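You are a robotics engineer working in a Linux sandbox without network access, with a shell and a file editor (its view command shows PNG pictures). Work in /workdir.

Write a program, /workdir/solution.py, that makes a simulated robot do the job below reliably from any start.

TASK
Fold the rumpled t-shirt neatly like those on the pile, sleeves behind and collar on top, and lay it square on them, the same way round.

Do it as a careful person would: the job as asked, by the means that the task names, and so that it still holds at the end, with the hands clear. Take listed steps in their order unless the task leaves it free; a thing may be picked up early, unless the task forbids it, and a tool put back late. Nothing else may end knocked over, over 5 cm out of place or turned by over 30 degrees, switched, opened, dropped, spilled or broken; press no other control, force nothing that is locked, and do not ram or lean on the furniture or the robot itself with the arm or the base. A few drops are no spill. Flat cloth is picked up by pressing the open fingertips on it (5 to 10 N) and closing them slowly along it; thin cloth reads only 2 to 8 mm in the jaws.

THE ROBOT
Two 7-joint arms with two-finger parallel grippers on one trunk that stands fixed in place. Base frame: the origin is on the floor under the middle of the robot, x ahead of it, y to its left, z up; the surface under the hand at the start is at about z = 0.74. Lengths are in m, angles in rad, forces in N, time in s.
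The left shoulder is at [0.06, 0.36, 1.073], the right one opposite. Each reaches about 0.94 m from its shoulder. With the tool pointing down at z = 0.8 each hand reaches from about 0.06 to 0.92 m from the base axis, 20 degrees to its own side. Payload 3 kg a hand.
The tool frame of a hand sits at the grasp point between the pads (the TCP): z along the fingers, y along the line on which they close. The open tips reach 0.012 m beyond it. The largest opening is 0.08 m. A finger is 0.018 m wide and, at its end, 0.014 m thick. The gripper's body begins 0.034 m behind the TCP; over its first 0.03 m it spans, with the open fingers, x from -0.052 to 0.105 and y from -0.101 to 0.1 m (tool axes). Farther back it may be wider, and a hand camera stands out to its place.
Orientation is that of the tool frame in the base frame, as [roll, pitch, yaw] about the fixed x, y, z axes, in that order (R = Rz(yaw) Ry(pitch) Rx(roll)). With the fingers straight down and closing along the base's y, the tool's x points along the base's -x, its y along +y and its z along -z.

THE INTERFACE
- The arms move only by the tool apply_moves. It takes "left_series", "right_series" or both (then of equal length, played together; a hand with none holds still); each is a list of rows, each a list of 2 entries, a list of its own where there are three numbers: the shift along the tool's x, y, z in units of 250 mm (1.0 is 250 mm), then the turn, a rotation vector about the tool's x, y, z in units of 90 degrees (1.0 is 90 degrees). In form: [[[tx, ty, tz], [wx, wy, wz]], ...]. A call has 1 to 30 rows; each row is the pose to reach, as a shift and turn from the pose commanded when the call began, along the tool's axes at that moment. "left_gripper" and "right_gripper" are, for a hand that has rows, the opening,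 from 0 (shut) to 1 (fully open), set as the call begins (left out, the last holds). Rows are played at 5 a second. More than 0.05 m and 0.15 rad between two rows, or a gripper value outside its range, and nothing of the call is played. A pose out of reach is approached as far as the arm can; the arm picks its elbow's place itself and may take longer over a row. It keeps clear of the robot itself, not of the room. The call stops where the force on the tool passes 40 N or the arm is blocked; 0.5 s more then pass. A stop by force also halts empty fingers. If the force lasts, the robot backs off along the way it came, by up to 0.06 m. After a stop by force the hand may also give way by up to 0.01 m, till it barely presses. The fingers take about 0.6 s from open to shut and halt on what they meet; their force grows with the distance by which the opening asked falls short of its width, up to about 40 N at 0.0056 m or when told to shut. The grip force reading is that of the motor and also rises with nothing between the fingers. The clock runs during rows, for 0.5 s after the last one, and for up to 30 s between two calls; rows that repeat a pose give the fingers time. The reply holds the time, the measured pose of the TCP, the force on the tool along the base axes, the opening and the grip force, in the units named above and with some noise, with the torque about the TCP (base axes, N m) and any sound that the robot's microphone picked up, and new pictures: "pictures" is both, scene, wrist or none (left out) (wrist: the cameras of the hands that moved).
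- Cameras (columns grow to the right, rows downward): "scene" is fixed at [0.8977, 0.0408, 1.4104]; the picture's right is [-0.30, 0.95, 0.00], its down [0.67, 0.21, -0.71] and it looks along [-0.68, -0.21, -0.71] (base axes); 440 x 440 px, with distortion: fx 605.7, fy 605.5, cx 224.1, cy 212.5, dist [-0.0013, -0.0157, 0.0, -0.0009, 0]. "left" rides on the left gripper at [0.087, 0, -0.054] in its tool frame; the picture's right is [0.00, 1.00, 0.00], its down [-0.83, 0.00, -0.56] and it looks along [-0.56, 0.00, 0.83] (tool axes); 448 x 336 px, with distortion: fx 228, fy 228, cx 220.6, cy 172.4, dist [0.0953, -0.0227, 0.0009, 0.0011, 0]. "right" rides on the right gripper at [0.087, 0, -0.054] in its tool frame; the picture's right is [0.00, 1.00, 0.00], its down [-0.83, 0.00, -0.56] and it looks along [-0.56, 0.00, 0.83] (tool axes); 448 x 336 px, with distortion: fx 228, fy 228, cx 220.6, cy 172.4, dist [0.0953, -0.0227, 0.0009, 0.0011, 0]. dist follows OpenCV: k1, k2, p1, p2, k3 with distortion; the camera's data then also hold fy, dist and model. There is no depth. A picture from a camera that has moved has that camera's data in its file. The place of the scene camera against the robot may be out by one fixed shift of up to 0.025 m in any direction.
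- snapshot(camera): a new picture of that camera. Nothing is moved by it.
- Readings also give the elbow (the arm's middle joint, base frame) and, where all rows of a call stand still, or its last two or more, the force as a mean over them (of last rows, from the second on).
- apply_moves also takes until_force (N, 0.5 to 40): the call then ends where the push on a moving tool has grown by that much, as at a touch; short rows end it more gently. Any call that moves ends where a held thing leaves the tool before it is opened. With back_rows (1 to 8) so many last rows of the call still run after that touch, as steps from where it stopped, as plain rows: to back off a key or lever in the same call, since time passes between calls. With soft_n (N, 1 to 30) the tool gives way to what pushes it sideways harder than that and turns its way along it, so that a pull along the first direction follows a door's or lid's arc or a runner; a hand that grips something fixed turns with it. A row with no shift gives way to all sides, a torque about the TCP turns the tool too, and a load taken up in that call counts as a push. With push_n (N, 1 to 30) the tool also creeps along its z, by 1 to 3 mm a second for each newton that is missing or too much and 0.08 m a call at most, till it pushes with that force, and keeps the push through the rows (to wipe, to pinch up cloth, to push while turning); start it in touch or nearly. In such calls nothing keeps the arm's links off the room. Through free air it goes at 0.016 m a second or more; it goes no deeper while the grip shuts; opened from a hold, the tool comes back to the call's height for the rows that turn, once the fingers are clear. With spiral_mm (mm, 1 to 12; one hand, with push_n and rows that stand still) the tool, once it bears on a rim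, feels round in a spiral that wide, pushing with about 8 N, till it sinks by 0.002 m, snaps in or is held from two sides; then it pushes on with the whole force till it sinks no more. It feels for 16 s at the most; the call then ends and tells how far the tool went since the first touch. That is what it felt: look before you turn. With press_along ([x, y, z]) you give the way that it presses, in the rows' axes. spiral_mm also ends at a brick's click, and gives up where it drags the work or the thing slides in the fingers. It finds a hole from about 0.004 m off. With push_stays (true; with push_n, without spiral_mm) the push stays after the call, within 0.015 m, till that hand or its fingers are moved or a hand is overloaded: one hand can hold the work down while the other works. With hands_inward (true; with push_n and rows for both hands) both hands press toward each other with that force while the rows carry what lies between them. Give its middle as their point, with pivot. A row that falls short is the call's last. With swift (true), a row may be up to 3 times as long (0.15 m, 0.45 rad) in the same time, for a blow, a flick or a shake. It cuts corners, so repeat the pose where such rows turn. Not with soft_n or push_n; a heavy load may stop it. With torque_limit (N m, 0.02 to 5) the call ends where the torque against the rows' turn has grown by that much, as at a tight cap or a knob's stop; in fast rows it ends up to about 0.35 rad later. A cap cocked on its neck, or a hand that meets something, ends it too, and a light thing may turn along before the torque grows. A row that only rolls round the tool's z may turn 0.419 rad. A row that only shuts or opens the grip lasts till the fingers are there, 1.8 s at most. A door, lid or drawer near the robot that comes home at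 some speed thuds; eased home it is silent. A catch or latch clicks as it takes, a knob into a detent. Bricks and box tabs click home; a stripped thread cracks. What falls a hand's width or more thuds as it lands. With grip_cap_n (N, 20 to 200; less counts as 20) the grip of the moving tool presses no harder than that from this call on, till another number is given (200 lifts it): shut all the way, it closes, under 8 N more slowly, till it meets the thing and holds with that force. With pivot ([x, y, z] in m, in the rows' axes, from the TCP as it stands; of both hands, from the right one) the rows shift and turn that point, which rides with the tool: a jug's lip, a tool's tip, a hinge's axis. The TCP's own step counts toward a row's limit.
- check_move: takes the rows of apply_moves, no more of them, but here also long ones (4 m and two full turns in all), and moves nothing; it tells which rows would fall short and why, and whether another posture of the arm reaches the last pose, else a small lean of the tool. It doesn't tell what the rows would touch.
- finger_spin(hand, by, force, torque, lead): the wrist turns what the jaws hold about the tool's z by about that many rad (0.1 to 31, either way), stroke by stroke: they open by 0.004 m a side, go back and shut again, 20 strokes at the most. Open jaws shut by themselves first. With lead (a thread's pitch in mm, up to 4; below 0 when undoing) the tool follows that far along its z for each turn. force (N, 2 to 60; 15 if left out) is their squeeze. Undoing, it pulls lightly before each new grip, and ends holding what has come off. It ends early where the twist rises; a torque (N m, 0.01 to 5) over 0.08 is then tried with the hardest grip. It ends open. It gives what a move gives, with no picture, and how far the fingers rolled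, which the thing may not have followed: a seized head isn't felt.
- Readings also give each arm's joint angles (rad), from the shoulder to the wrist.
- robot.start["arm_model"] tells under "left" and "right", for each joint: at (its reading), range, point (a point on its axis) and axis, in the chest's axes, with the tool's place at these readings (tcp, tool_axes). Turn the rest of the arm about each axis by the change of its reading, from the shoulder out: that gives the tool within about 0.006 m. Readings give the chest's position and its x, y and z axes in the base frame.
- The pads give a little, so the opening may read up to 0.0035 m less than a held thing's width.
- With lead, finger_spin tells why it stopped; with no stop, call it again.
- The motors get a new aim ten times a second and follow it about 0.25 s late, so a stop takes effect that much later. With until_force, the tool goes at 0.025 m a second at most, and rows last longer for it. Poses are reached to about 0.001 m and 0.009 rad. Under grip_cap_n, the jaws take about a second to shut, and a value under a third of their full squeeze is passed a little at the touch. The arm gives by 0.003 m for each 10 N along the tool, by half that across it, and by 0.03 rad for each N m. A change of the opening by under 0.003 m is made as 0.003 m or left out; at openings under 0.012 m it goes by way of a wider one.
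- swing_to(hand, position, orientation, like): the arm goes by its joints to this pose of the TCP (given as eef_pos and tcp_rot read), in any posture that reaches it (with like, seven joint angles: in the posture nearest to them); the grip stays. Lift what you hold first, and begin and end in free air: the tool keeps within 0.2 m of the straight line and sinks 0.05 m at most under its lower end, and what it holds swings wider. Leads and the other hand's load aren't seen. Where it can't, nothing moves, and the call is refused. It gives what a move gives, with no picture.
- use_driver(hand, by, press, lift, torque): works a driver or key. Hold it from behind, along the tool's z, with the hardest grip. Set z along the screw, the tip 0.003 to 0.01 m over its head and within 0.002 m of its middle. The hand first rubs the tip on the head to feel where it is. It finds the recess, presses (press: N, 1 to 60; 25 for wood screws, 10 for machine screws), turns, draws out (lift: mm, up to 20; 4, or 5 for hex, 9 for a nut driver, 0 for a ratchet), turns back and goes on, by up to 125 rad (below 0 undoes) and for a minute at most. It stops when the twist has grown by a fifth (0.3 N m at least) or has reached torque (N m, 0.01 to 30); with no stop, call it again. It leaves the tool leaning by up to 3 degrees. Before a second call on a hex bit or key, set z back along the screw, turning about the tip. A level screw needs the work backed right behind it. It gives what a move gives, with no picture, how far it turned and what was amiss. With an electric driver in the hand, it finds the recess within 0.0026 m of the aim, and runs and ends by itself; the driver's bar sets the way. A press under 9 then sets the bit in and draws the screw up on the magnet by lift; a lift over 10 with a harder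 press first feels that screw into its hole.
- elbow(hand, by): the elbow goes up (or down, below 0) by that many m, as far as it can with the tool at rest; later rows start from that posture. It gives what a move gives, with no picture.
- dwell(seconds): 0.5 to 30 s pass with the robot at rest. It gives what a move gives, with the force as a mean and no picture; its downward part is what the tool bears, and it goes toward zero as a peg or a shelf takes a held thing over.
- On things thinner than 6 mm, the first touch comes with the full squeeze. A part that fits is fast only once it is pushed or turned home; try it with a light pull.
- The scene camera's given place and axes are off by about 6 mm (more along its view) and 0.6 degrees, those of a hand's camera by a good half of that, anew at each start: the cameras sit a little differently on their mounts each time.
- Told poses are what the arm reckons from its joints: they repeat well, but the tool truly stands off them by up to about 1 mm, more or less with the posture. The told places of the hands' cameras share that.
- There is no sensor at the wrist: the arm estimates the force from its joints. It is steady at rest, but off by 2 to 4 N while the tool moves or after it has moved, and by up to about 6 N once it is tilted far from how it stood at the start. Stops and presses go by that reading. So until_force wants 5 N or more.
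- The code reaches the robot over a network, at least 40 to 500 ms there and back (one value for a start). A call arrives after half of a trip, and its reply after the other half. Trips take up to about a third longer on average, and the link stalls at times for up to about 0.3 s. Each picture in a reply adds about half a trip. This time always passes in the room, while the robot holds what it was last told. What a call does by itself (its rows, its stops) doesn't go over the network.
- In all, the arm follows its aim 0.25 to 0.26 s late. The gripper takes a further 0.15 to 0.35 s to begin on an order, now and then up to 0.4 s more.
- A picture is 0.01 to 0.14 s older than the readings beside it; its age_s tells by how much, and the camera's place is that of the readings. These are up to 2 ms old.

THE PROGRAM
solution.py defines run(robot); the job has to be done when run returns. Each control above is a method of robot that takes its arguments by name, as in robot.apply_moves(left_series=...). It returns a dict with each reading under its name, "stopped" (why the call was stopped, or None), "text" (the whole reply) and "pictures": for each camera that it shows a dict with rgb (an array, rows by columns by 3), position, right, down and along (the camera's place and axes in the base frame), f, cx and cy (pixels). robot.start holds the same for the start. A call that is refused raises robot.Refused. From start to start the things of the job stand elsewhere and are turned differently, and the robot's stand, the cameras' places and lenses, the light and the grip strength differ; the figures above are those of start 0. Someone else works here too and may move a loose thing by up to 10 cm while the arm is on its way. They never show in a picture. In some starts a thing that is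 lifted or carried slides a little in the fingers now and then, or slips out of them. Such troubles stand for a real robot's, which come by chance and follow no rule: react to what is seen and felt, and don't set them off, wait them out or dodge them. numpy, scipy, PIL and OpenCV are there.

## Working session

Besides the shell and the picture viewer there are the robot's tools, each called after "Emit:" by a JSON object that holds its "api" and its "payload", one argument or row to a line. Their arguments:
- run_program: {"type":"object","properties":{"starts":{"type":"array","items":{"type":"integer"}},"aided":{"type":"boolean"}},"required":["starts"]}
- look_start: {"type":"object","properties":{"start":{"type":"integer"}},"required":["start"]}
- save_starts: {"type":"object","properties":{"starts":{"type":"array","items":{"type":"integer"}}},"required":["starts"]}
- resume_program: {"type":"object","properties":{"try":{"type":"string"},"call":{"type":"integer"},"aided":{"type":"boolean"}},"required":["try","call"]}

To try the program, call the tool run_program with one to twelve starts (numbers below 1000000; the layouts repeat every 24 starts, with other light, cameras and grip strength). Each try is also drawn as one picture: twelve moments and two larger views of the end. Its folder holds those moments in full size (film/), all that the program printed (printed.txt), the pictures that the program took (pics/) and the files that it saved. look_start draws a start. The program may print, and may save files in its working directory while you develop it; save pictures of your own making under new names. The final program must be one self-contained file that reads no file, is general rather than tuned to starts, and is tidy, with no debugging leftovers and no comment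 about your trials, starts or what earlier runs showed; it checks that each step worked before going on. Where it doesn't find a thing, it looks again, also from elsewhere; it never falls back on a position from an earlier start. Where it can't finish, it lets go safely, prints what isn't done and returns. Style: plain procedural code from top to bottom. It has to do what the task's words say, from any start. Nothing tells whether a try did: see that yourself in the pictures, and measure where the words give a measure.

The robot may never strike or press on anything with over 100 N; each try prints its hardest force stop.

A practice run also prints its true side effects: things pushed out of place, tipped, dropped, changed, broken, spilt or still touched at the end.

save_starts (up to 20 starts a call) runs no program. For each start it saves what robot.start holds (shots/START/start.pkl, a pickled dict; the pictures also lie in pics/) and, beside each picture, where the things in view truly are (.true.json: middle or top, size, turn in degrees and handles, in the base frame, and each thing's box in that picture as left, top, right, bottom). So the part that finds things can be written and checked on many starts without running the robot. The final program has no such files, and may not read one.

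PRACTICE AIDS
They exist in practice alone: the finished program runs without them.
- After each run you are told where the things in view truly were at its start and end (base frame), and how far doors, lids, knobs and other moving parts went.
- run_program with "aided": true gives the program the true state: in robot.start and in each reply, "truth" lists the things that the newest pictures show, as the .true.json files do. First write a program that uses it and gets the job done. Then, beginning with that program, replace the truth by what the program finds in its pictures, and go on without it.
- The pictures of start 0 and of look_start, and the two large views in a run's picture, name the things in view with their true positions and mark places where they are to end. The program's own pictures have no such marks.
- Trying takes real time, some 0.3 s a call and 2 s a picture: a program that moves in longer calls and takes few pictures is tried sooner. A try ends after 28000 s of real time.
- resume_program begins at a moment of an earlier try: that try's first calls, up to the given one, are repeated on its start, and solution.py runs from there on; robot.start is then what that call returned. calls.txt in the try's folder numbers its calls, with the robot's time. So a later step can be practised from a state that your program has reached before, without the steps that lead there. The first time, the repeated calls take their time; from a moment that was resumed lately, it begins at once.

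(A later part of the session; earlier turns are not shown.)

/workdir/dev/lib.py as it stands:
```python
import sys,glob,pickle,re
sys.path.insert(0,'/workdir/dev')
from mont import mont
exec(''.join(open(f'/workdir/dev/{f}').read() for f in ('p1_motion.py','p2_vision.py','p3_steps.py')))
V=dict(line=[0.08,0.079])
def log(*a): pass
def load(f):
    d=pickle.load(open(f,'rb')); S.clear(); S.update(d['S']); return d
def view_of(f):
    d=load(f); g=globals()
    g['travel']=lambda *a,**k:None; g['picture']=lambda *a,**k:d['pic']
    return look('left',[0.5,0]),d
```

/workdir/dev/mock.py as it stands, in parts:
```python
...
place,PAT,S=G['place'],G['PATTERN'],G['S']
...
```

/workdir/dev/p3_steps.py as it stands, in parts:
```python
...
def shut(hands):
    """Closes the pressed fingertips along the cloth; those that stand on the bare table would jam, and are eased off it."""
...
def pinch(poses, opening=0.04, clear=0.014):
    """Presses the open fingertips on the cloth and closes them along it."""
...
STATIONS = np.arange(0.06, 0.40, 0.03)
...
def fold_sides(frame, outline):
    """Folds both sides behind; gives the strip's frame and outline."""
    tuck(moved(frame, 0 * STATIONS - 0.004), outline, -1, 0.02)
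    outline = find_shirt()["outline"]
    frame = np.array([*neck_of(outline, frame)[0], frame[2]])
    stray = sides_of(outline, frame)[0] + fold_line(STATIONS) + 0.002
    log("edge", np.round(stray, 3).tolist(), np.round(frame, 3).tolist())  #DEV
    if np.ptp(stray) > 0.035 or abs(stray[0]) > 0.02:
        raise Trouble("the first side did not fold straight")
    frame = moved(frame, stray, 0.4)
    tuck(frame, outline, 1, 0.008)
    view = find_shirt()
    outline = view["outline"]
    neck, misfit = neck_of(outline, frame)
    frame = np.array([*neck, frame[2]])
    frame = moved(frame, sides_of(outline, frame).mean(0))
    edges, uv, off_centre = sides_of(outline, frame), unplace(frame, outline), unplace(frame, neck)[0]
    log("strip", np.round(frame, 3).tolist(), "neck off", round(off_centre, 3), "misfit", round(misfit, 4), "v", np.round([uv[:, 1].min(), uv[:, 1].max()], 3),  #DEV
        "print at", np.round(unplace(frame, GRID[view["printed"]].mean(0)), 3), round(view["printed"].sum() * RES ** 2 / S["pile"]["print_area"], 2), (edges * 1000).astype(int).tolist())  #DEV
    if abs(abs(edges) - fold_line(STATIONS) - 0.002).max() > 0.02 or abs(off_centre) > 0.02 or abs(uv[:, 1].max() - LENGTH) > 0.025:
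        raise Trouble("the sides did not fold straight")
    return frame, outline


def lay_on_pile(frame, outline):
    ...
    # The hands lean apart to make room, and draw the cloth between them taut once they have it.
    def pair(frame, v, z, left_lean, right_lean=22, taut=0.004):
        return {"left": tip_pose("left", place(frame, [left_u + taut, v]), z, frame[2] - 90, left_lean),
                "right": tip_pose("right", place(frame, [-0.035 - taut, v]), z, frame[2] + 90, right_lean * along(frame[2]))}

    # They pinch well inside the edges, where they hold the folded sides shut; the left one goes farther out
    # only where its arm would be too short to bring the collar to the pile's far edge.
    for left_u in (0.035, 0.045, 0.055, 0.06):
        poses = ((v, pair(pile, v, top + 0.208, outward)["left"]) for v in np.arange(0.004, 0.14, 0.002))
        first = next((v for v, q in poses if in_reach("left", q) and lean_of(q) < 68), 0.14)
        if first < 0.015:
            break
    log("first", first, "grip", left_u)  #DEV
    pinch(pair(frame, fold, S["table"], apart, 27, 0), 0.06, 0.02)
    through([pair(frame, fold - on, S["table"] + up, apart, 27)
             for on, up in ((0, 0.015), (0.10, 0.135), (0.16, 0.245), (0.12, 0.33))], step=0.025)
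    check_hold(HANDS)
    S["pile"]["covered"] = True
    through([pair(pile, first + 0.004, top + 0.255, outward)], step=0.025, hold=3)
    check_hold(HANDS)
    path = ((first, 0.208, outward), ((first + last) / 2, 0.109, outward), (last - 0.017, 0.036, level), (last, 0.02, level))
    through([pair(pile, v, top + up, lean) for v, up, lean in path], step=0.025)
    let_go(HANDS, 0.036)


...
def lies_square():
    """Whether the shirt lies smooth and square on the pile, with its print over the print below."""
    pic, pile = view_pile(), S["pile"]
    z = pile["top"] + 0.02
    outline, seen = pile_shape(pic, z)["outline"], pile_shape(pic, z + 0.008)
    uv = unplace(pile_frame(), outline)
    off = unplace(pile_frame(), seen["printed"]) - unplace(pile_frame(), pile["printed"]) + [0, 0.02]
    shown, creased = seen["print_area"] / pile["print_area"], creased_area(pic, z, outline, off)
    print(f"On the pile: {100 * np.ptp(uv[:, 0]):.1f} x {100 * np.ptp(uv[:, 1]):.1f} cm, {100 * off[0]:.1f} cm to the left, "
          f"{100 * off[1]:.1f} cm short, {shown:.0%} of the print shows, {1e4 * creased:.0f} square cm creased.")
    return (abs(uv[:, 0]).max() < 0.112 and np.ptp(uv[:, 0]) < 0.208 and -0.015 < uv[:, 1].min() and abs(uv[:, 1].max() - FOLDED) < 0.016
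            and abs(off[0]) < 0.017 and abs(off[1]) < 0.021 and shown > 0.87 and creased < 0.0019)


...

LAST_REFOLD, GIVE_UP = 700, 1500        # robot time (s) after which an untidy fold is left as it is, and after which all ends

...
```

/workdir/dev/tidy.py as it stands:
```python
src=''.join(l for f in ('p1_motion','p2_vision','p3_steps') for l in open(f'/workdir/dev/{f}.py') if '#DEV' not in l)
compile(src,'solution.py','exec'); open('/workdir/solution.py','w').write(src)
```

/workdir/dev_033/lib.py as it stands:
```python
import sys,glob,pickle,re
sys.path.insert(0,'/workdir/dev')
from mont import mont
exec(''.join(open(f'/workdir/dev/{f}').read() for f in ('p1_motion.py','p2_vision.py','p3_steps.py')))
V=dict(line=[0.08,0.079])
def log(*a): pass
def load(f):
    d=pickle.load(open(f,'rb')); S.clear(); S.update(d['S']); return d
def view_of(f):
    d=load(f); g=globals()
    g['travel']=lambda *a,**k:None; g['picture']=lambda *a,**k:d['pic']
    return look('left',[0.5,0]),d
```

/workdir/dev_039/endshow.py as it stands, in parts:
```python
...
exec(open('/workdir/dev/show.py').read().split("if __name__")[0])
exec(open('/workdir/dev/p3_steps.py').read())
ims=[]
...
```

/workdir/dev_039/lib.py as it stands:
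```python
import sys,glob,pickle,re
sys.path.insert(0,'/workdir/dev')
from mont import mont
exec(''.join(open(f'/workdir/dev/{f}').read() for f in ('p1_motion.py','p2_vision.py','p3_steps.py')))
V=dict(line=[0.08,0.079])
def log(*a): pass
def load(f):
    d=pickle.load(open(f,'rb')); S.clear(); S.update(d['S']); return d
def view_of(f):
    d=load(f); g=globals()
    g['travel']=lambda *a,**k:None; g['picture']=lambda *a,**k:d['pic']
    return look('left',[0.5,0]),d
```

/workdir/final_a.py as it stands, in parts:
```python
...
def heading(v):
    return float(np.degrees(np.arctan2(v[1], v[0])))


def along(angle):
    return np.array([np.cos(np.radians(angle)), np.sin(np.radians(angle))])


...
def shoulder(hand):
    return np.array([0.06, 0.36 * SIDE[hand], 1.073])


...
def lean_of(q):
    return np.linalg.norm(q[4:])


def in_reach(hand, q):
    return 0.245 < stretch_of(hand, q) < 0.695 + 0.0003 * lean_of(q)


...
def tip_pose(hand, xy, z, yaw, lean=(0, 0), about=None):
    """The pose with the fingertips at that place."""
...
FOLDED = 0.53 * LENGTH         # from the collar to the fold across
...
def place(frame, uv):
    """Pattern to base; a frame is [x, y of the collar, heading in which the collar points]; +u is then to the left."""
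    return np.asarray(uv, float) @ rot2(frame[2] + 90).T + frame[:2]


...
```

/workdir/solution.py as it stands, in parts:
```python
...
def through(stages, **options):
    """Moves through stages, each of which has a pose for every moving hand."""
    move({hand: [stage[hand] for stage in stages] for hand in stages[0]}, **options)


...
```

```bash
cd /workdir; cat > tmp/fr.py <<'E'
import numpy as np
exec(open('/workdir/final_a.py').read())
PILES={0:(.487,-.442),1:(.587,-.442),3:(.487,-.342),4:(.437,-.242),5:(.537,-.292),6:(.537,-.192),11:(.437,-.192),13:(.587,-.342),14:(.537,-.392),17:(.437,-.492),18:(.637,-.392)}
top=0.7985
for k,c in PILES.items():
    pile=np.array([c[0]+FOLDED-0.1075,c[1],0]); out=[]
    h=heading(pile[:2]-shoulder('left')[:2])
    for outward in (34*along(h-90), -46*along(0)+20*along(-90), 34*along(h-90)-20*along(0), 50*along(h-90-15), 52*along(h-90)):
        for left_u in (0.035,0.045,0.055,0.06):
            P=lambda v,z=0.208: tip_pose('left',place(pile,[left_u+.004,v]),top+z,-90,outward)
            first=next((v for v in np.arange(.004,.14,.002) if in_reach('left',P(v)) and lean_of(P(v))<68),.14)
            if first<.015: break
        q=P(first); q2=P((first+FOLDED-.017)/2,.109)
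        out.append(f'{left_u} {first:.3f} ({q[4]:.0f},{q[5]:.0f}) ({q2[4]:.0f},{q2[5]:.0f})')
    print(k,' | '.join(out))
E
python3 tmp/fr.py; grep -n "^FOLDED\|^LENGTH" final_a.py; ls runs | tail -8
```

```text
0 0.035 0.004 (-45,-31) (-28,-19) | 0.035 0.004 (-49,-22) (-46,-20) | 0.035 0.004 (-51,-21) (-48,-19) | 0.035 0.004 (-51,-19) (-47,-17) | 0.035 0.004 (-44,-30) (-43,-29)
1 0.06 0.054 (-53,-43) (-27,-22) | 0.06 0.052 (-60,-31) (-46,-20) | 0.06 0.052 (-60,-32) (-46,-21) | 0.06 0.052 (-60,-32) (-46,-20) | 0.06 0.054 (-53,-43) (-40,-33)
3 0.035 0.004 (-27,-21) (-27,-21) | 0.035 0.004 (-46,-20) (-46,-20) | 0.035 0.004 (-47,-21) (-47,-21) | 0.035 0.004 (-46,-20) (-46,-20) | 0.035 0.004 (-41,-32) (-41,-32)
4 0.035 0.004 (-26,-22) (-26,-22) | 0.035 0.004 (-46,-20) (-46,-20) | 0.035 0.004 (-46,-22) (-46,-22) | 0.035 0.004 (-45,-21) (-45,-21) | 0.035 0.004 (-40,-33) (-40,-33)
5 0.035 0.004 (-25,-23) (-25,-23) | 0.035 0.004 (-46,-20) (-46,-20) | 0.035 0.004 (-45,-23) (-45,-23) | 0.035 0.004 (-44,-23) (-44,-23) | 0.035 0.004 (-38,-35) (-38,-35)
6 0.035 0.004 (-23,-25) (-23,-25) | 0.035 0.004 (-46,-20) (-46,-20) | 0.035 0.004 (-43,-25) (-43,-25) | 0.035 0.004 (-42,-27) (-42,-27) | 0.035 0.004 (-35,-38) (-35,-38)
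11 0.035 0.004 (-25,-23) (-25,-23) | 0.035 0.004 (-46,-20) (-46,-20) | 0.035 0.004 (-45,-23) (-45,-23) | 0.035 0.004 (-45,-23) (-45,-23) | 0.035 0.004 (-39,-35) (-39,-35)
13 0.035 0.004 (-34,-31) (-25,-23) | 0.035 0.004 (-46,-20) (-46,-20) | 0.035 0.004 (-45,-23) (-45,-23) | 0.035 0.004 (-44,-23) (-44,-23) | 0.035 0.004 (-38,-35) (-38,-35)
14 0.035 0.004 (-37,-30) (-27,-21) | 0.035 0.004 (-46,-20) (-46,-20) | 0.035 0.004 (-47,-21) (-47,-21) | 0.035 0.004 (-46,-20) (-46,-20) | 0.035 0.004 (-41,-32) (-41,-32)
17 0.035 0.012 (-59,-35) (-30,-18) | 0.035 0.010 (-61,-29) (-46,-20) | 0.035 0.010 (-63,-25) (-49,-17) | 0.035 0.010 (-64,-23) (-48,-13) | 0.035 0.012 (-59,-34) (-45,-26)
18 0.06 0.046 (-50,-47) (-25,-23) | 0.06 0.046 (-59,-32) (-46,-20) | 0.06 0.046 (-57,-35) (-45,-23) | 0.06 0.046 (-57,-36) (-44,-23) | 0.06 0.046 (-50,-46) (-38,-35)
342:LENGTH = HALF[-1, 1]
343:FOLDED = 0.53 * LENGTH         # from the collar to the fold across
040_start248
040_start249
040_start250
040_start251
041_start245
042_start245
043_start245
044_start245
```

```bash
cd /workdir; ls runs/043_start245; cat runs/04[1-4]_start245/printed.txt; python3 dev/fin2.py 041,042,043,044 4 420 2>&1 | tail -3; cat dev/fin2.py
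```

```text
calls.txt
film
film.png
pics
printed.txt
solution.py
On the pile: 19.2 x 22.0 cm, 0.1 cm to the left, 1.5 cm short, 98% of the print shows, 3 square cm creased.
True
On the pile: 20.0 x 22.4 cm, 0.1 cm to the left, 1.3 cm short, 89% of the print shows, 6 square cm creased.
True
On the pile: 20.2 x 22.0 cm, -0.0 cm to the left, 1.3 cm short, 90% of the print shows, 6 square cm creased.
True
On the pile: 18.4 x 21.8 cm, 0.3 cm to the left, 1.4 cm short, 95% of the print shows, 4 square cm creased.
True
042  -100   -94   -80    81    91   100     5   229 fill 0.84
043  -100   -91   -81    83    89   102     9   229 fill 0.84
044   -92   -87   -80    82    86    92    13   231 fill 0.88
import sys; runs=sys.argv[1].split(','); cols,px=int(sys.argv[2]),int(sys.argv[3]); __name__='x'
exec(open('/workdir/dev/fin.py').read().replace("args=sys.argv[1:];",""))
ims=[]
for run in runs:
    dd=glob.glob(f'/workdir/runs/{run}*')[0]; s,c,P=pile_pics(dd); (f0,p0),(f,p)=P[-2:]
    S.clear(); S.update(table=0.7415,pile=dict(middle=c,top=0.7985)); measure_pile(p0); pf=pile_frame()
    out=pile_shape(p,.8185)['outline']; uv=unplace(pf,out); E=np.array([crossing(uv,1,v) for v in np.arange(0.05,0.205,0.01)])
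    print(run,' '.join(f'{1000*x:5.0f}' for x in [uv[:,0].min(),np.median(E[:,0]),E[-3:,0].mean(),E[-3:,1].mean(),np.median(E[:,1]),uv[:,0].max(),uv[:,1].min(),uv[:,1].max()]),'fill %.2f'%(area_of(out)/np.prod(cv2.minAreaRect(out.astype(np.float32))[1])))
    top=map_of(p,0.815); k=3; cc=to_px(c).astype(int)
    im=cv2.resize(top[cc[1]-75:cc[1]+75,cc[0]-72:cc[0]+72],None,fx=k,fy=k,interpolation=cv2.INTER_CUBIC)
    im=np.clip(im*(235/max(np.percentile(im,85),60)),0,255).astype(np.uint8)[:,:,::-1].copy()
    Q=lambda xy:((to_px(xy)-cc+[72,75]+0.5)*k).astype(np.int32)
    cv2.polylines(im,[Q(place(pf,[[-.0945,0],[.0945,0],[.0945,FOLDED],[-.0945,FOLDED]]))],True,(0,0,255),1)
    cv2.putText(im,run,(2,22),0,0.8,(0,0,255),2); ims.append(cv2.resize(im,None,fx=px/450,fy=px/450,interpolation=cv2.INTER_AREA))
mont(ims,'/workdir/tmp/m.png',cols,px)
```

View /workdir/tmp/m.png

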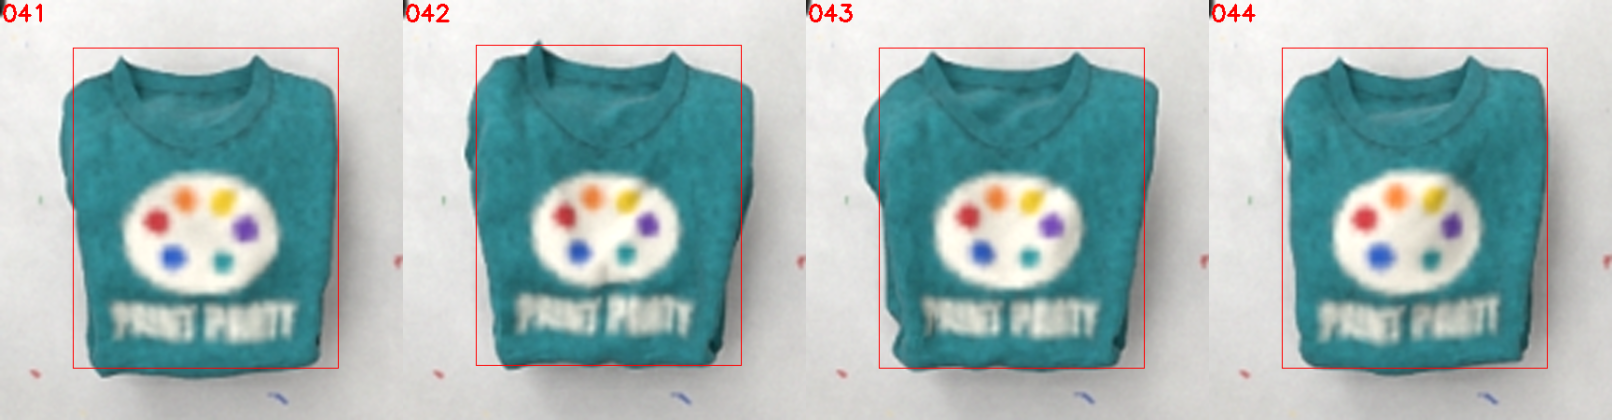

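```bash
cd /workdir; diff final_a.py runs/041_start245/solution.py | head -30; diff final_a.py runs/044_start245/solution.py | head -24; cat runs/044_start245/calls.txt | tail -22 | cut -c1-200
```

```text
852c852
<     outward = 34 * along(heading(pile[:2] - shoulder("left")[:2]) - 90)
---
>     outward = -46 * along(pile[2]) + 20 * along(pile[2] - 90)
856c856
<     def pair(frame, v, z, left_lean, right_lean=22, taut=0.004):
---
>     def pair(frame, v, z, left_lean, right_lean=46, taut=0.004):
875c875
<     through([pair(pile, v, top + up, lean) for v, up, lean in path], step=0.025)
---
>     through([pair(pile, v, top + up, lean, 46 if up > 0.1 else 27) for v, up, lean in path], step=0.025)
973a974,985
> 
> def job():
>     S.update(table=0.7415, near=0.31700000000000006, pile=dict(middle=np.array([0.537, -0.292]), top=0.7985))
>     S["aside"] = max(0.02, -0.292 + 0.09 + 0.25)
>     S["bench"] = np.array([*([max(S["near"] + 0.04, 0.365), S["aside"]] + LENGTH * along(SLANT)), SLANT])
>     S["shirt"] = place(S["bench"], [0, 0.24])
>     S["pile"].update(angle=0.0, width=0.18, length=0.215)
>     o = find_shirt()["outline"]
>     m, sz, a = cv2.minAreaRect(o.astype(np.float32)); a = wrap(2 * (a + 90 * (sz[1] > sz[0]))) / 2
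>     fr = np.array([*neck_of(o, np.array([*(m + along(a) * max(sz) / 2), a]))[0], a])
>     lay_on_pile(moved(fr, sides_of(o, fr).mean(0)), o)
>     return lies_square()
852c852
<     outward = 34 * along(heading(pile[:2] - shoulder("left")[:2]) - 90)
---
>     outward = -58 * along(pile[2]) + 10 * along(pile[2] - 90)
856c856
<     def pair(frame, v, z, left_lean, right_lean=22, taut=0.004):
---
>     def pair(frame, v, z, left_lean, right_lean=58, taut=0.004):
875c875
<     through([pair(pile, v, top + up, lean) for v, up, lean in path], step=0.025)
---
>     through([pair(pile, v, top + up, lean, 58 if up > 0.1 else 27) for v, up, lean in path], step=0.025)
973a974,985
> 
> def job():
>     S.update(table=0.7415, near=0.31700000000000006, pile=dict(middle=np.array([0.537, -0.292]), top=0.7985))
>     S["aside"] = max(0.02, -0.292 + 0.09 + 0.25)
>     S["bench"] = np.array([*([max(S["near"] + 0.04, 0.365), S["aside"]] + LENGTH * along(SLANT)), SLANT])
>     S["shirt"] = place(S["bench"], [0, 0.24])
>     S["pile"].update(angle=0.0, width=0.18, length=0.215)
>     o = find_shirt()["outline"]
>     m, sz, a = cv2.minAreaRect(o.astype(np.float32)); a = wrap(2 * (a + 90 * (sz[1] > sz[0]))) / 2
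>     fr = np.array([*neck_of(o, np.array([*(m + along(a) * max(sz) / 2), a]))[0], a])
>     lay_on_pile(moved(fr, sides_of(o, fr).mean(0)), o)
117 285.4 s apply_moves
118 285.4 s snapshot
119 286.7 s apply_moves
120 286.8 s snapshot
121 289.9 s apply_moves
122 290.0 s snapshot
123 293.2 s swing_to
124 295.7 s swing_to
125 296.9 s apply_moves
126 299.3 s elbow
127 300.8 s apply_moves
128 302.6 s apply_moves
129 304.4 s apply_moves
130 310.1 s apply_moves
131 314.4 s apply_moves
132 318.9 s apply_moves
133 322.4 s apply_moves
134 325.8 s apply_moves
135 330.9 s apply_moves
136 331.0 s snapshot
137 332.2 s apply_moves
138 334.9 s apply_moves
```

```bash
cd /workdir; python3 dev/meas.py 040; grep -h "On the pile" runs/040_*/printed.txt
```

```text
240 140   -98   -88   -79    73    80    84     4    17   227    14     6   170   162   169   172 fill 0.86 pile 0.92
241 133  -100   -96   -89    85    98   100    -0    21   237     3    -0   170   169   168   176 fill 0.88 pile 0.93
242 154  -105   -99   -90    82    92    97   -11    25   233     1    -5   172   173   159   174 fill 0.87 pile 0.93
243 211   -99   -94   -82    85    91   100   -12     6   233    -2    -7   174   169   161   180 fill 0.87 pile 0.91
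244 130  -102   -96   -80    76    81    87    -1    16   227     6     6   166   161   166   176 fill 0.85 pile 0.91
245 168  -104   -97   -81    83    95   104     3    11   231     9     5   170   159   170   180 fill 0.84 pile 0.92
246 151  -101   -92   -84    83    89    99    -4    17   235     2     0   168   167   170   174 fill 0.84 pile 0.92
247 211  -100   -92   -80    83    84    92    11     1   239     6     8   160   155   153   180 fill 0.84 pile 0.93
247 320  -106   -91   -80    71    94   102    17    11   239     8     8   161   166   159   180 fill 0.80 pile 0.93
248 206  -100   -90   -81    84    89    99     2    13   230     5     7   169   168   164   177 fill 0.85 pile 0.91
249 202  -108   -87   -79    81    89   102     3    11   227    -2     1   167   166   166   176 fill 0.82 pile 0.92
249 331  -108   -95   -82    81    88    96     0    11   229     7    -1   162   167   158   176 fill 0.84 pile 0.92
250 147   -95   -86   -76    82    89    98     6    16   237     9     6   167   160   167   176 fill 0.85 pile 0.91
251 180  -111  -102   -90    78    88   101    -7    17   237    10    -1   171   167   162   178 fill 0.83 pile 0.92
251 291  -105   -98   -84    83    87    93     1    13   233     6     4   166   161   157   178 fill 0.85 pile 0.92
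          Rmax  Rmed  Rbot  Lbot  Lmed  Lmax print  vmin  vmax  neck sprnt  wtop  wmid  whem pileW
mean     -103   -94   -83    81    89    97     1    14   233     6     2   168   165   163   177
std         4     4     4     4     5     6     7     6     4     4     5     4     5     5     2
On the pile: 18.5 x 21.0 cm, 0.4 cm to the left, -0.1 cm short, 95% of the print shows, 10 square cm creased.
On the pile: 20.0 x 21.8 cm, -0.1 cm to the left, 0.6 cm short, 93% of the print shows, 7 square cm creased.
On the pile: 20.2 x 20.8 cm, -1.1 cm to the left, 0.2 cm short, 91% of the print shows, 12 square cm creased.
On the pile: 19.8 x 22.6 cm, -1.2 cm to the left, 0.2 cm short, 95% of the print shows, 5 square cm creased.
On the pile: 18.9 x 21.1 cm, -0.1 cm to the left, 1.1 cm short, 98% of the print shows, 6 square cm creased.
On the pile: 20.8 x 22.0 cm, 0.3 cm to the left, 1.5 cm short, 91% of the print shows, 7 square cm creased.
On the pile: 20.0 x 21.8 cm, -0.4 cm to the left, 0.9 cm short, 92% of the print shows, 10 square cm creased.
On the pile: 19.2 x 23.8 cm, 1.1 cm to the left, 1.2 cm short, 85% of the print shows, 16 square cm creased.
On the pile: 20.8 x 22.8 cm, 1.7 cm to the left, 0.5 cm short, 85% of the print shows, 14 square cm creased.
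On the pile: 19.9 x 21.9 cm, 0.2 cm to the left, 0.5 cm short, 93% of the print shows, 7 square cm creased.
On the pile: 21.0 x 21.6 cm, 0.3 cm to the left, -0.2 cm short, 91% of the print shows, 18 square cm creased.
On the pile: 20.4 x 21.7 cm, 0.0 cm to the left, 1.0 cm short, 91% of the print shows, 6 square cm creased.
On the pile: 19.3 x 22.2 cm, 0.6 cm to the left, 0.8 cm short, 94% of the print shows, 8 square cm creased.
On the pile: 21.2 x 22.0 cm, -0.7 cm to the left, 1.0 cm short, 91% of the print shows, 14 square cm creased.
On the pile: 19.8 x 21.8 cm, 0.1 cm to the left, 1.9 cm short, 91% of the print shows, 7 square cm creased.
```

```bash
cd /workdir; cp -r dev dev_040; python3 - <<'E'
p='/workdir/dev/p3_steps.py'; s=open(p).read()
def rep(a,b):
    global s
    assert s.count(a)==1,a; s=s.replace(a,b)
rep('''    outward = 34 * along(heading(pile[:2] - shoulder("left")[:2]) - 90)
    apart, level = -26 * along(frame[2]), -26 * along(pile[2])

    # The hands lean apart to make room, and draw the cloth between them taut once they have it.
    def pair(frame, v, z, left_lean, right_lean=22, taut=0.004):
        return {"left": tip_pose("left", place(frame, [left_u + taut, v]), z, frame[2] - 90, left_lean),
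                "right": tip_pose("right", place(frame, [-0.035 - taut, v]), z, frame[2] + 90, right_lean * along(frame[2]))}
''','''
    # The hands lean apart to make room, and draw the cloth between them taut once they have it. In the air they lean
    # farther, which curls the strip's edges in, so that its folded sides stay shut.
    def pair(frame, v, z, aloft=False, taut=0.004):
        apart = (52 if aloft else 27) * along(frame[2])
        return {"left": tip_pose("left", place(frame, [left_u + taut, v]), z, frame[2] - 90, 15 * aloft * along(frame[2] - 90) - apart),
                "right": tip_pose("right", place(frame, [-0.035 - taut, v]), z, frame[2] + 90, apart)}
''')
rep('''pair(pile, v, top + 0.208, outward)["left"]''','''pair(pile, v, top + 0.208, aloft=True)["left"]''')
rep('''pinch(pair(frame, fold, S["table"], apart, 27, 0), 0.06, 0.02)''','''pinch(pair(frame, fold, S["table"], taut=0), 0.06, 0.02)''')
rep('''    through([pair(frame, fold - on, S["table"] + up, apart, 27)
             for on, up in ((0, 0.015), (0.10, 0.135), (0.16, 0.245), (0.12, 0.33))], step=0.025)''','''    path = ((0, 0.015), (0.10, 0.135), (0.16, 0.245), (0.12, 0.33))
    through([pair(frame, fold - on, S["table"] + up) for on, up in path], step=0.025)''')
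rep('''through([pair(pile, first + 0.004, top + 0.255, outward)], step=0.025, hold=3)''','''through([pair(pile, first + 0.004, top + 0.255, aloft=True)], step=0.025, hold=3)''')
rep('''    path = ((first, 0.208, outward), ((first + last) / 2, 0.109, outward), (last - 0.017, 0.036, level), (last, 0.02, level))
    through([pair(pile, v, top + up, lean) for v, up, lean in path], step=0.025)''','''    path = ((first, 0.208), ((first + last) / 2, 0.109), (last - 0.017, 0.036), (last, 0.02))
    through([pair(pile, v, top + up, aloft=up > 0.1) for v, up in path], step=0.025)''')
rep("0 * STATIONS - 0.004","0 * STATIONS - 0.002")
rep("abs(uv[:, 0]).max() < 0.112 and np.ptp(uv[:, 0]) < 0.208","abs(uv[:, 0]).max() < 0.111 and np.ptp(uv[:, 0]) < 0.206")
rep("LAST_REFOLD, GIVE_UP = 700, 1500 ","LAST_REFOLD, GIVE_UP = 1000, 1800")
open(p,'w').write(s)
E
python3 dev/tidy.py; python3 dev/mock.py; grep -n "LAST_REFOLD, " solution.py
```

```text
0 t 297 ['Untangling the shirt', 'Turning the shirt face up', 'Laying the shirt out by it', 'Folding the shirt', 'On the pile: 16.0 x 19.0 c', 'Not done: the shirt lies f']
1 t 295 ['Untangling the shirt', 'Turning the shirt face up', 'Laying the shirt out by it', 'Folding the shirt', 'On the pile: 16.0 x 19.0 c', 'Not done: the shirt lies f']
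3 t 296 ['Untangling the shirt', 'Turning the shirt face up', 'Laying the shirt out by it', 'Folding the shirt', 'On the pile: 16.0 x 19.0 c', 'Not done: the shirt lies f']
4 t 271 ['Untangling the shirt', 'Turning the shirt face up', 'Laying the shirt out by it', 'Folding the shirt', 'On the pile: 16.0 x 18.8 c', 'The shirt lies folded on t']
5 t 270 ['Untangling the shirt', 'Turning the shirt face up', 'Laying the shirt out by it', 'Folding the shirt', 'On the pile: 16.0 x 19.0 c', 'Not done: the shirt lies f']
6 t 272 ['Untangling the shirt', 'Turning the shirt face up', 'Laying the shirt out by it', 'Folding the shirt', 'On the pile: 15.6 x 18.8 c', 'Not done: the shirt lies f']
11 t 272 ['Untangling the shirt', 'Turning the shirt face up', 'Laying the shirt out by it', 'Folding the shirt', 'On the pile: 16.0 x 19.2 c', 'Not done: the shirt lies f']
13 t 296 ['Untangling the shirt', 'Turning the shirt face up', 'Laying the shirt out by it', 'Folding the shirt', 'On the pile: 16.0 x 19.2 c', 'Not done: the shirt lies f']
14 t 295 ['Untangling the shirt', 'Turning the shirt face up', 'Laying the shirt out by it', 'Folding the shirt', 'On the pile: 16.0 x 19.0 c', 'Not done: the shirt lies f']
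17 t 297 ['Untangling the shirt', 'Turning the shirt face up', 'Laying the shirt out by it', 'Folding the shirt', 'On the pile: 16.0 x 19.0 c', 'Not done: the shirt lies f']
18 t 298 ['Untangling the shirt', 'Turning the shirt face up', 'Laying the shirt out by it', 'Folding the shirt', 'On the pile: 16.0 x 19.0 c', 'Not done: the shirt lies f']
905:LAST_REFOLD, GIVE_UP = 1000, 1800       # robot time (s) after which an untidy fold is left as it is, and after which all ends
```

Emit:
{"api": "run_program", "payload": {
  "starts": [252,253,254,255,256,257,258,259,260,261,262,263]
}}

```text
start 252: the program ran to its end; ended at 364 s after 126 calls; force stops 0; side effects: none; picture: runs/045_start252/film.png
truly, at the start (base frame, m): teal t-shirt middle [0.523, 0.257, 0.77], its own corners (two of the hem, then the upper outer ends) [[0.488, 0.267, 0.741], [0.495, 0.325, 0.742], [0.478, 0.287, 0.763], [0.557, 0.259, 0.741]], the middle of its top edge [0.554, 0.322, 0.743], 21% lying open; folded teal t-shirt middle [0.487, -0.192, 0.792], turned -90.0 degrees; folded teal t-shirt middle [0.5, -0.193, 0.771], turned -89.0 degrees; folded teal t-shirt middle [0.491, -0.19, 0.75], turned -91.0 degrees
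truly, at the end (base frame, m): teal t-shirt middle [0.476, -0.2, 0.821], its own corners (two of the hem, then the upper outer ends) [[0.528, -0.162, 0.804], [0.54, -0.24, 0.803], [0.533, -0.16, 0.803], [0.543, -0.215, 0.821]], the middle of its top edge [0.592, -0.195, 0.804], 27% lying open; folded teal t-shirt middle [0.487, -0.192, 0.792], turned -90.0 degrees
Untangling the shirt
Turning the shirt face up
Laying the shirt out by its shoulders
Folding the shirt
On the pile: 18.6 x 22.8 cm, 0.1 cm to the left, 0.5 cm short, 96% of the print shows, 11 square cm creased.
The shirt lies folded on the pile.

start 253: the program ran to its end; ended at 448 s after 169 calls; force stops 0; side effects: none; picture: runs/045_start253/film.png
truly, at the start (base frame, m): teal t-shirt middle [0.665, 0.102, 0.77], its own corners (two of the hem, then the upper outer ends) [[0.629, 0.102, 0.741], [0.619, 0.16, 0.742], [0.613, 0.119, 0.763], [0.698, 0.113, 0.741]], the middle of its top edge [0.676, 0.173, 0.743], 21% lying open; folded teal t-shirt middle [0.587, -0.342, 0.792], turned -90.0 degrees; folded teal t-shirt middle [0.6, -0.343, 0.771], turned -89.0 degrees; folded teal t-shirt middle [0.591, -0.34, 0.75], turned -91.0 degrees
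truly, at the end (base frame, m): teal t-shirt middle [0.582, -0.35, 0.819], its own corners (two of the hem, then the upper outer ends) [[0.654, -0.327, 0.812], [0.641, -0.4, 0.815], [0.634, -0.319, 0.812], [0.646, -0.377, 0.827]], the middle of its top edge [0.694, -0.353, 0.804], 27% lying open; folded teal t-shirt middle [0.587, -0.342, 0.792], turned -90.0 degrees; folded teal t-shirt middle [0.6, -0.343, 0.771], turned -89.0 degrees
Untangling the shirt
Turning the shirt face up
Turning the shirt face up
Laying the shirt out by its shoulders
Folding the shirt
On the pile: 19.2 x 21.6 cm, -1.3 cm to the left, -0.2 cm short, 94% of the print shows, 5 square cm creased.
The shirt lies folded on the pile.

start 254: the program ran to its end; ended at 295 s after 115 calls; force stops 0; side effects: none; picture: runs/045_start254/film.png
truly, at the start (base frame, m): teal t-shirt middle [0.565, 0.065, 0.77], its own corners (two of the hem, then the upper outer ends) [[0.529, 0.072, 0.741], [0.531, 0.131, 0.742], [0.517, 0.092, 0.763], [0.599, 0.069, 0.741]], the middle of its top edge [0.59, 0.132, 0.743], 21% lying open; folded teal t-shirt middle [0.537, -0.392, 0.792], turned -90.0 degrees; folded teal t-shirt middle [0.55, -0.393, 0.771], turned -89.0 degrees; folded teal t-shirt middle [0.541, -0.39, 0.75], turned -91.0 degrees
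truly, at the end (base frame, m): teal t-shirt middle [0.525, -0.393, 0.818], its own corners (two of the hem, then the upper outer ends) [[0.589, -0.353, 0.809], [0.593, -0.415, 0.808], [0.563, -0.35, 0.821], [0.587, -0.423, 0.826]], the middle of its top edge [0.64, -0.397, 0.804], 27% lying open; folded teal t-shirt middle [0.537, -0.392, 0.792], turned -90.0 degrees; folded teal t-shirt middle [0.55, -0.393, 0.771], turned -89.0 degrees; folded teal t-shirt middle [0.541, -0.39, 0.75], turned -91.0 degrees
Untangling the shirt
Laying the shirt out by its shoulders
Folding the shirt
On the pile: 18.0 x 22.4 cm, -0.6 cm to the left, 0.2 cm short, 99% of the print shows, 4 square cm creased.
The shirt lies folded on the pile.

start 255: the program ran to its end; ended at 446 s after 165 calls; force stops 0; side effects: none; picture: runs/045_start255/film.png
truly, at the start (base frame, m): teal t-shirt middle [0.572, 0.118, 0.77], its own corners (two of the hem, then the upper outer ends) [[0.539, 0.135, 0.741], [0.557, 0.191, 0.742], [0.533, 0.156, 0.763], [0.606, 0.113, 0.741]], the middle of its top edge [0.614, 0.176, 0.743], 21% lying open; folded teal t-shirt middle [0.537, -0.292, 0.792], turned -90.0 degrees; folded teal t-shirt middle [0.55, -0.293, 0.771], turned -89.0 degrees; folded teal t-shirt middle [0.541, -0.29, 0.75], turned -91.0 degrees
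truly, at the end (base frame, m): teal t-shirt middle [0.521, -0.294, 0.818], its own corners (two of the hem, then the upper outer ends) [[0.581, -0.262, 0.808], [0.592, -0.317, 0.808], [0.566, -0.251, 0.817], [0.589, -0.316, 0.818]], the middle of its top edge [0.628, -0.29, 0.804], 28% lying open; folded teal t-shirt middle [0.537, -0.292, 0.792], turned -90.0 degrees; folded teal t-shirt middle [0.55, -0.293, 0.771], turned -89.0 degrees; folded teal t-shirt middle [0.541, -0.29, 0.75], turned -91.0 degrees
Untangling the shirt
Turning the shirt face up
Laying the shirt out by its hem
Turning the shirt face up
Laying the shirt out by its shoulders
Folding the shirt
On the pile: 19.1 x 22.6 cm, -0.9 cm to the left, 0.8 cm short, 93% of the print shows, 12 square cm creased.
The shirt lies folded on the pile.

start 256: the program ran to its end; ended at 317 s after 124 calls; force stops 0; side effects: none; picture: runs/045_start256/film.png
truly, at the start (base frame, m): teal t-shirt middle [0.562, 0.184, 0.77], its own corners (two of the hem, then the upper outer ends) [[0.527, 0.197, 0.741], [0.539, 0.254, 0.742], [0.519, 0.218, 0.763], [0.596, 0.183, 0.741]], the middle of its top edge [0.597, 0.246, 0.743], 21% lying open; folded teal t-shirt middle [0.537, -0.192, 0.792], turned -90.0 degrees; folded teal t-shirt middle [0.55, -0.193, 0.771], turned -89.0 degrees; folded teal t-shirt middle [0.541, -0.19, 0.75], turned -91.0 degrees
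truly, at the end (base frame, m): teal t-shirt middle [0.529, -0.19, 0.819], its own corners (two of the hem, then the upper outer ends) [[0.592, -0.18, 0.805], [0.6, -0.236, 0.811], [0.587, -0.143, 0.819], [0.585, -0.233, 0.829]], the middle of its top edge [0.644, -0.177, 0.811], 26% lying open
Untangling the shirt
Laying the shirt out by its shoulders
Laying the shirt out by its hem
Folding the shirt
On the pile: 17.6 x 22.2 cm, 0.0 cm to the left, -0.2 cm short, 96% of the print shows, 8 square cm creased.
The shirt lies folded on the pile.

start 257: the program ran to its end; ended at 434 s after 169 calls; force stops 1, the hardest at 40 N; side effects: none; picture: runs/045_start257/film.png
truly, at the start (base frame, m): teal t-shirt middle [0.469, -0.084, 0.77], its own corners (two of the hem, then the upper outer ends) [[0.441, -0.061, 0.741], [0.471, -0.01, 0.742], [0.44, -0.038, 0.763], [0.501, -0.097, 0.741]], the middle of its top edge [0.523, -0.037, 0.743], 21% lying open; folded teal t-shirt middle [0.437, -0.492, 0.792], turned -90.0 degrees; folded teal t-shirt middle [0.45, -0.493, 0.771], turned -89.0 degrees; folded teal t-shirt middle [0.441, -0.49, 0.75], turned -91.0 degrees
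truly, at the end (base frame, m): teal t-shirt middle [0.425, -0.486, 0.818], its own corners (two of the hem, then the upper outer ends) [[0.488, -0.474, 0.809], [0.495, -0.511, 0.816], [0.459, -0.469, 0.833], [0.495, -0.534, 0.824]], the middle of its top edge [0.534, -0.484, 0.804], 26% lying open; folded teal t-shirt middle [0.437, -0.492, 0.792], turned -90.0 degrees; folded teal t-shirt middle [0.45, -0.493, 0.771], turned -89.0 degrees; folded teal t-shirt middle [0.441, -0.49, 0.75], turned -91.0 degrees; notched back rail middle [0.36, 0.63, 0.753], turned 0.0 degrees
Untangling the shirt
Turning the shirt face up
Turning the shirt face up
Laying the shirt out by its shoulders
Folding the shirt
On the pile: 17.6 x 22.4 cm, 0.7 cm to the left, 0.4 cm short, 97% of the print shows, 10 square cm creased.
The shirt lies folded on the pile.

start 258: the program ran to its end; ended at 323 s after 130 calls; force stops 0; side effects: none; picture: runs/045_start258/film.png
truly, at the start (base frame, m): teal t-shirt middle [0.735, 0.032, 0.77], its own corners (two of the hem, then the upper outer ends) [[0.708, 0.056, 0.741], [0.739, 0.106, 0.742], [0.707, 0.079, 0.763], [0.767, 0.018, 0.741]], the middle of its top edge [0.791, 0.077, 0.743], 21% lying open; folded teal t-shirt middle [0.637, -0.392, 0.792], turned -90.0 degrees; folded teal t-shirt middle [0.65, -0.393, 0.771], turned -89.0 degrees; folded teal t-shirt middle [0.641, -0.39, 0.75], turned -91.0 degrees
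truly, at the end (base frame, m): teal t-shirt middle [0.625, -0.388, 0.819], its own corners (two of the hem, then the upper outer ends) [[0.674, -0.363, 0.81], [0.685, -0.405, 0.807], [0.684, -0.349, 0.805], [0.715, -0.411, 0.812]], the middle of its top edge [0.734, -0.389, 0.805], 27% lying open; folded teal t-shirt middle [0.637, -0.392, 0.792], turned -90.0 degrees
Untangling the shirt
Turning the shirt face up
Laying the shirt out by its shoulders
Folding the shirt
On the pile: 18.4 x 22.8 cm, -0.2 cm to the left, -0.3 cm short, 96% of the print shows, 9 square cm creased.
The shirt lies folded on the pile.

start 259: the program ran to its end; ended at 294 s after 116 calls; force stops 0; side effects: none; picture: runs/045_start259/film.png
truly, at the start (base frame, m): teal t-shirt middle [0.566, 0.059, 0.77], its own corners (two of the hem, then the upper outer ends) [[0.539, 0.083, 0.741], [0.571, 0.133, 0.742], [0.539, 0.106, 0.763], [0.597, 0.045, 0.741]], the middle of its top edge [0.622, 0.103, 0.743], 21% lying open; folded teal t-shirt middle [0.537, -0.292, 0.792], turned -90.0 degrees; folded teal t-shirt middle [0.55, -0.293, 0.771], turned -89.0 degrees; folded teal t-shirt middle [0.541, -0.29, 0.75], turned -91.0 degrees
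truly, at the end (base frame, m): teal t-shirt middle [0.52, -0.291, 0.819], its own corners (two of the hem, then the upper outer ends) [[0.582, -0.284, 0.807], [0.594, -0.332, 0.812], [0.565, -0.251, 0.817], [0.579, -0.343, 0.825]], the middle of its top edge [0.635, -0.29, 0.806], 26% lying open; folded teal t-shirt middle [0.537, -0.292, 0.792], turned -90.0 degrees; folded teal t-shirt middle [0.55, -0.293, 0.771], turned -89.0 degrees; folded teal t-shirt middle [0.541, -0.29, 0.75], turned -91.0 degrees
Untangling the shirt
Laying the shirt out by its shoulders
Folding the shirt
On the pile: 17.0 x 21.8 cm, 0.1 cm to the left, 0.5 cm short, 93% of the print shows, 8 square cm creased.
The shirt lies folded on the pile.

start 260: the program ran to its end; ended at 268 s after 105 calls; force stops 1, the hardest at 40 N; side effects: none; picture: runs/045_start260/film.png
truly, at the start (base frame, m): teal t-shirt middle [0.575, 0.059, 0.77], its own corners (two of the hem, then the upper outer ends) [[0.539, 0.055, 0.741], [0.523, 0.112, 0.742], [0.521, 0.071, 0.763], [0.606, 0.073, 0.741]], the middle of its top edge [0.579, 0.131, 0.743], 21% lying open; folded teal t-shirt middle [0.537, -0.392, 0.792], turned -90.0 degrees; folded teal t-shirt middle [0.55, -0.393, 0.771], turned -89.0 degrees; folded teal t-shirt middle [0.541, -0.39, 0.75], turned -91.0 degrees
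truly, at the end (base frame, m): teal t-shirt middle [0.516, -0.395, 0.818], its own corners (two of the hem, then the upper outer ends) [[0.601, -0.359, 0.811], [0.594, -0.424, 0.815], [0.566, -0.357, 0.829], [0.558, -0.435, 0.828]], the middle of its top edge [0.612, -0.388, 0.804], 25% lying open; folded teal t-shirt middle [0.537, -0.392, 0.792], turned -90.0 degrees; folded teal t-shirt middle [0.55, -0.393, 0.771], turned -89.0 degrees; folded teal t-shirt middle [0.541, -0.39, 0.75], turned -91.0 degrees
Untangling the shirt
Laying the shirt out by its shoulders
Folding the shirt
On the pile: 18.9 x 21.5 cm, -0.7 cm to the left, 2.0 cm short, 95% of the print shows, 5 square cm creased.
The shirt lies folded on the pile.

start 261: the program ran to its end; ended at 506 s after 167 calls; force stops 0; side effects: none; picture: runs/045_start261/film.png
truly, at the start (base frame, m): teal t-shirt middle [0.572, 0.179, 0.77], its own corners (two of the hem, then the upper outer ends) [[0.537, 0.19, 0.741], [0.545, 0.248, 0.742], [0.527, 0.21, 0.763], [0.606, 0.18, 0.741]], the middle of its top edge [0.604, 0.243, 0.742], 21% lying open; folded teal t-shirt middle [0.487, -0.242, 0.792], turned -90.0 degrees; folded teal t-shirt middle [0.5, -0.243, 0.771], turned -89.0 degrees; folded teal t-shirt middle [0.491, -0.24, 0.75], turned -91.0 degrees
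truly, at the end (base frame, m): teal t-shirt middle [0.482, -0.244, 0.818], its own corners (two of the hem, then the upper outer ends) [[0.53, -0.225, 0.808], [0.539, -0.276, 0.813], [0.535, -0.228, 0.803], [0.548, -0.288, 0.82]], the middle of its top edge [0.604, -0.25, 0.802], 27% lying open; folded teal t-shirt middle [0.487, -0.242, 0.792], turned -90.0 degrees; folded teal t-shirt middle [0.5, -0.243, 0.771], turned -89.0 degrees; folded teal t-shirt middle [0.491, -0.24, 0.75], turned -91.0 degrees
Untangling the shirt
Laying the shirt out by its shoulders
Laying the shirt out by its hem
Laying the shirt out by its hem
Folding the shirt
Trying again: the first side did not fold straight
Laying the shirt out by its shoulders
Folding the shirt
On the pile: 18.0 x 22.6 cm, 0.0 cm to the left, -1.1 cm short, 96% of the print shows, 8 square cm creased.
The shirt lies folded on the pile.

start 262: the program ran to its end; ended at 281 s after 106 calls; force stops 0; side effects: none; picture: runs/045_start262/film.png
truly, at the start (base frame, m): teal t-shirt middle [0.627, 0.129, 0.77], its own corners (two of the hem, then the upper outer ends) [[0.591, 0.136, 0.741], [0.591, 0.195, 0.742], [0.578, 0.155, 0.763], [0.66, 0.135, 0.741]], the middle of its top edge [0.65, 0.197, 0.743], 21% lying open; folded teal t-shirt middle [0.537, -0.292, 0.792], turned -90.0 degrees; folded teal t-shirt middle [0.55, -0.293, 0.771], turned -89.0 degrees; folded teal t-shirt middle [0.541, -0.29, 0.75], turned -91.0 degrees
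truly, at the end (base frame, m): teal t-shirt middle [0.524, -0.287, 0.818], its own corners (two of the hem, then the upper outer ends) [[0.592, -0.268, 0.809], [0.599, -0.315, 0.814], [0.576, -0.243, 0.814], [0.577, -0.318, 0.831]], the middle of its top edge [0.629, -0.274, 0.804], 27% lying open; folded teal t-shirt middle [0.537, -0.292, 0.792], turned -90.0 degrees; folded teal t-shirt middle [0.55, -0.293, 0.771], turned -89.0 degrees; folded teal t-shirt middle [0.541, -0.29, 0.75], turned -91.0 degrees
Untangling the shirt
Laying the shirt out by its shoulders
Folding the shirt
On the pile: 17.6 x 22.0 cm, 0.3 cm to the left, 0.7 cm short, 92% of the print shows, 6 square cm creased.
The shirt lies folded on the pile.

start 263: the program ran to its end; ended at 459 s after 179 calls; force stops 0; side effects: none; picture: runs/045_start263/film.png
truly, at the start (base frame, m): teal t-shirt middle [0.596, -0.004, 0.77], its own corners (two of the hem, then the upper outer ends) [[0.564, 0.013, 0.741], [0.584, 0.069, 0.742], [0.558, 0.035, 0.763], [0.629, -0.011, 0.741]], the middle of its top edge [0.64, 0.052, 0.743], 21% lying open; folded teal t-shirt middle [0.587, -0.442, 0.792], turned -90.0 degrees; folded teal t-shirt middle [0.6, -0.443, 0.771], turned -89.0 degrees; folded teal t-shirt middle [0.591, -0.44, 0.75], turned -91.0 degrees
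truly, at the end (base frame, m): teal t-shirt middle [0.574, -0.43, 0.82], its own corners (two of the hem, then the upper outer ends) [[0.651, -0.401, 0.811], [0.646, -0.447, 0.809], [0.623, -0.391, 0.829], [0.634, -0.461, 0.823]], the middle of its top edge [0.686, -0.429, 0.804], 26% lying open; folded teal t-shirt middle [0.587, -0.442, 0.792], turned -90.0 degrees; folded teal t-shirt middle [0.6, -0.443, 0.771], turned -89.0 degrees
Untangling the shirt
Turning the shirt face up
Laying the shirt out by its shoulders
Laying the shirt out by its hem
Folding the shirt
On the pile: 18.6 x 21.4 cm, 1.2 cm to the left, 0.1 cm short, 99% of the print shows, 13 square cm creased.
The shirt lies folded on the pile.
```

```bash
cd /workdir; cp solution.py final_b.py; python3 dev/meas.py 045; python3 dev/fin.py 045 4 450
```

```text
252 160  -100   -92   -81    80    84    88     1     7   235     9     4   167   165   162   180 fill 0.87 pile 0.92
253 206  -102   -96   -89    78    81    90   -13    11   227    -8    -3   169   161   158   178 fill 0.87 pile 0.92
254 145   -90   -88   -84    80    87    90    -6     9   233    -4    -2   168   164   161   180 fill 0.90 pile 0.91
255 201   -95   -91   -83    79    86    96    -9    13   239     4    -2   167   163   164   180 fill 0.86 pile 0.92
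256 155   -83   -81   -80    78    86    93     0     5   227    -3    -4   170   159   157   182 fill 0.90 pile 0.91
257 206   -81   -81   -80    78    88    95     7    13   237    -0     5   165   162   154   178 fill 0.89 pile 0.92
258 161   -86   -85   -81    78    90   100    -2     5   235     1     3   162   155   155   180 fill 0.85 pile 0.92
259 144   -87   -83   -79    77    81    83     1    19   237     1    -1   165   152   153   174 fill 0.89 pile 0.92
260 133   -97   -91   -87    77    86    90    -7    22   236     7    -3   167   162   165   180 fill 0.89 pile 0.92
261 206   -94   -84   -79    74    81    86     0     5   231    -4     6   169   162   160   176 fill 0.88 pile 0.92
262 134   -81   -81   -80    82    90    95     3    15   235     9    -2   170   166   163   178 fill 0.89 pile 0.91
263 216   -82   -80   -79    87    97   104    12    17   231    12     8   167   165   161   176 fill 0.88 pile 0.92
          Rmax  Rmed  Rbot  Lbot  Lmed  Lmax print  vmin  vmax  neck sprnt  wtop  wmid  whem pileW
mean      -90   -86   -82    79    87    93    -1    12   234     2     1   167   161   159   178
std         7     5     3     3     4     6     7     5     4     6     4     2     4     4     2
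```

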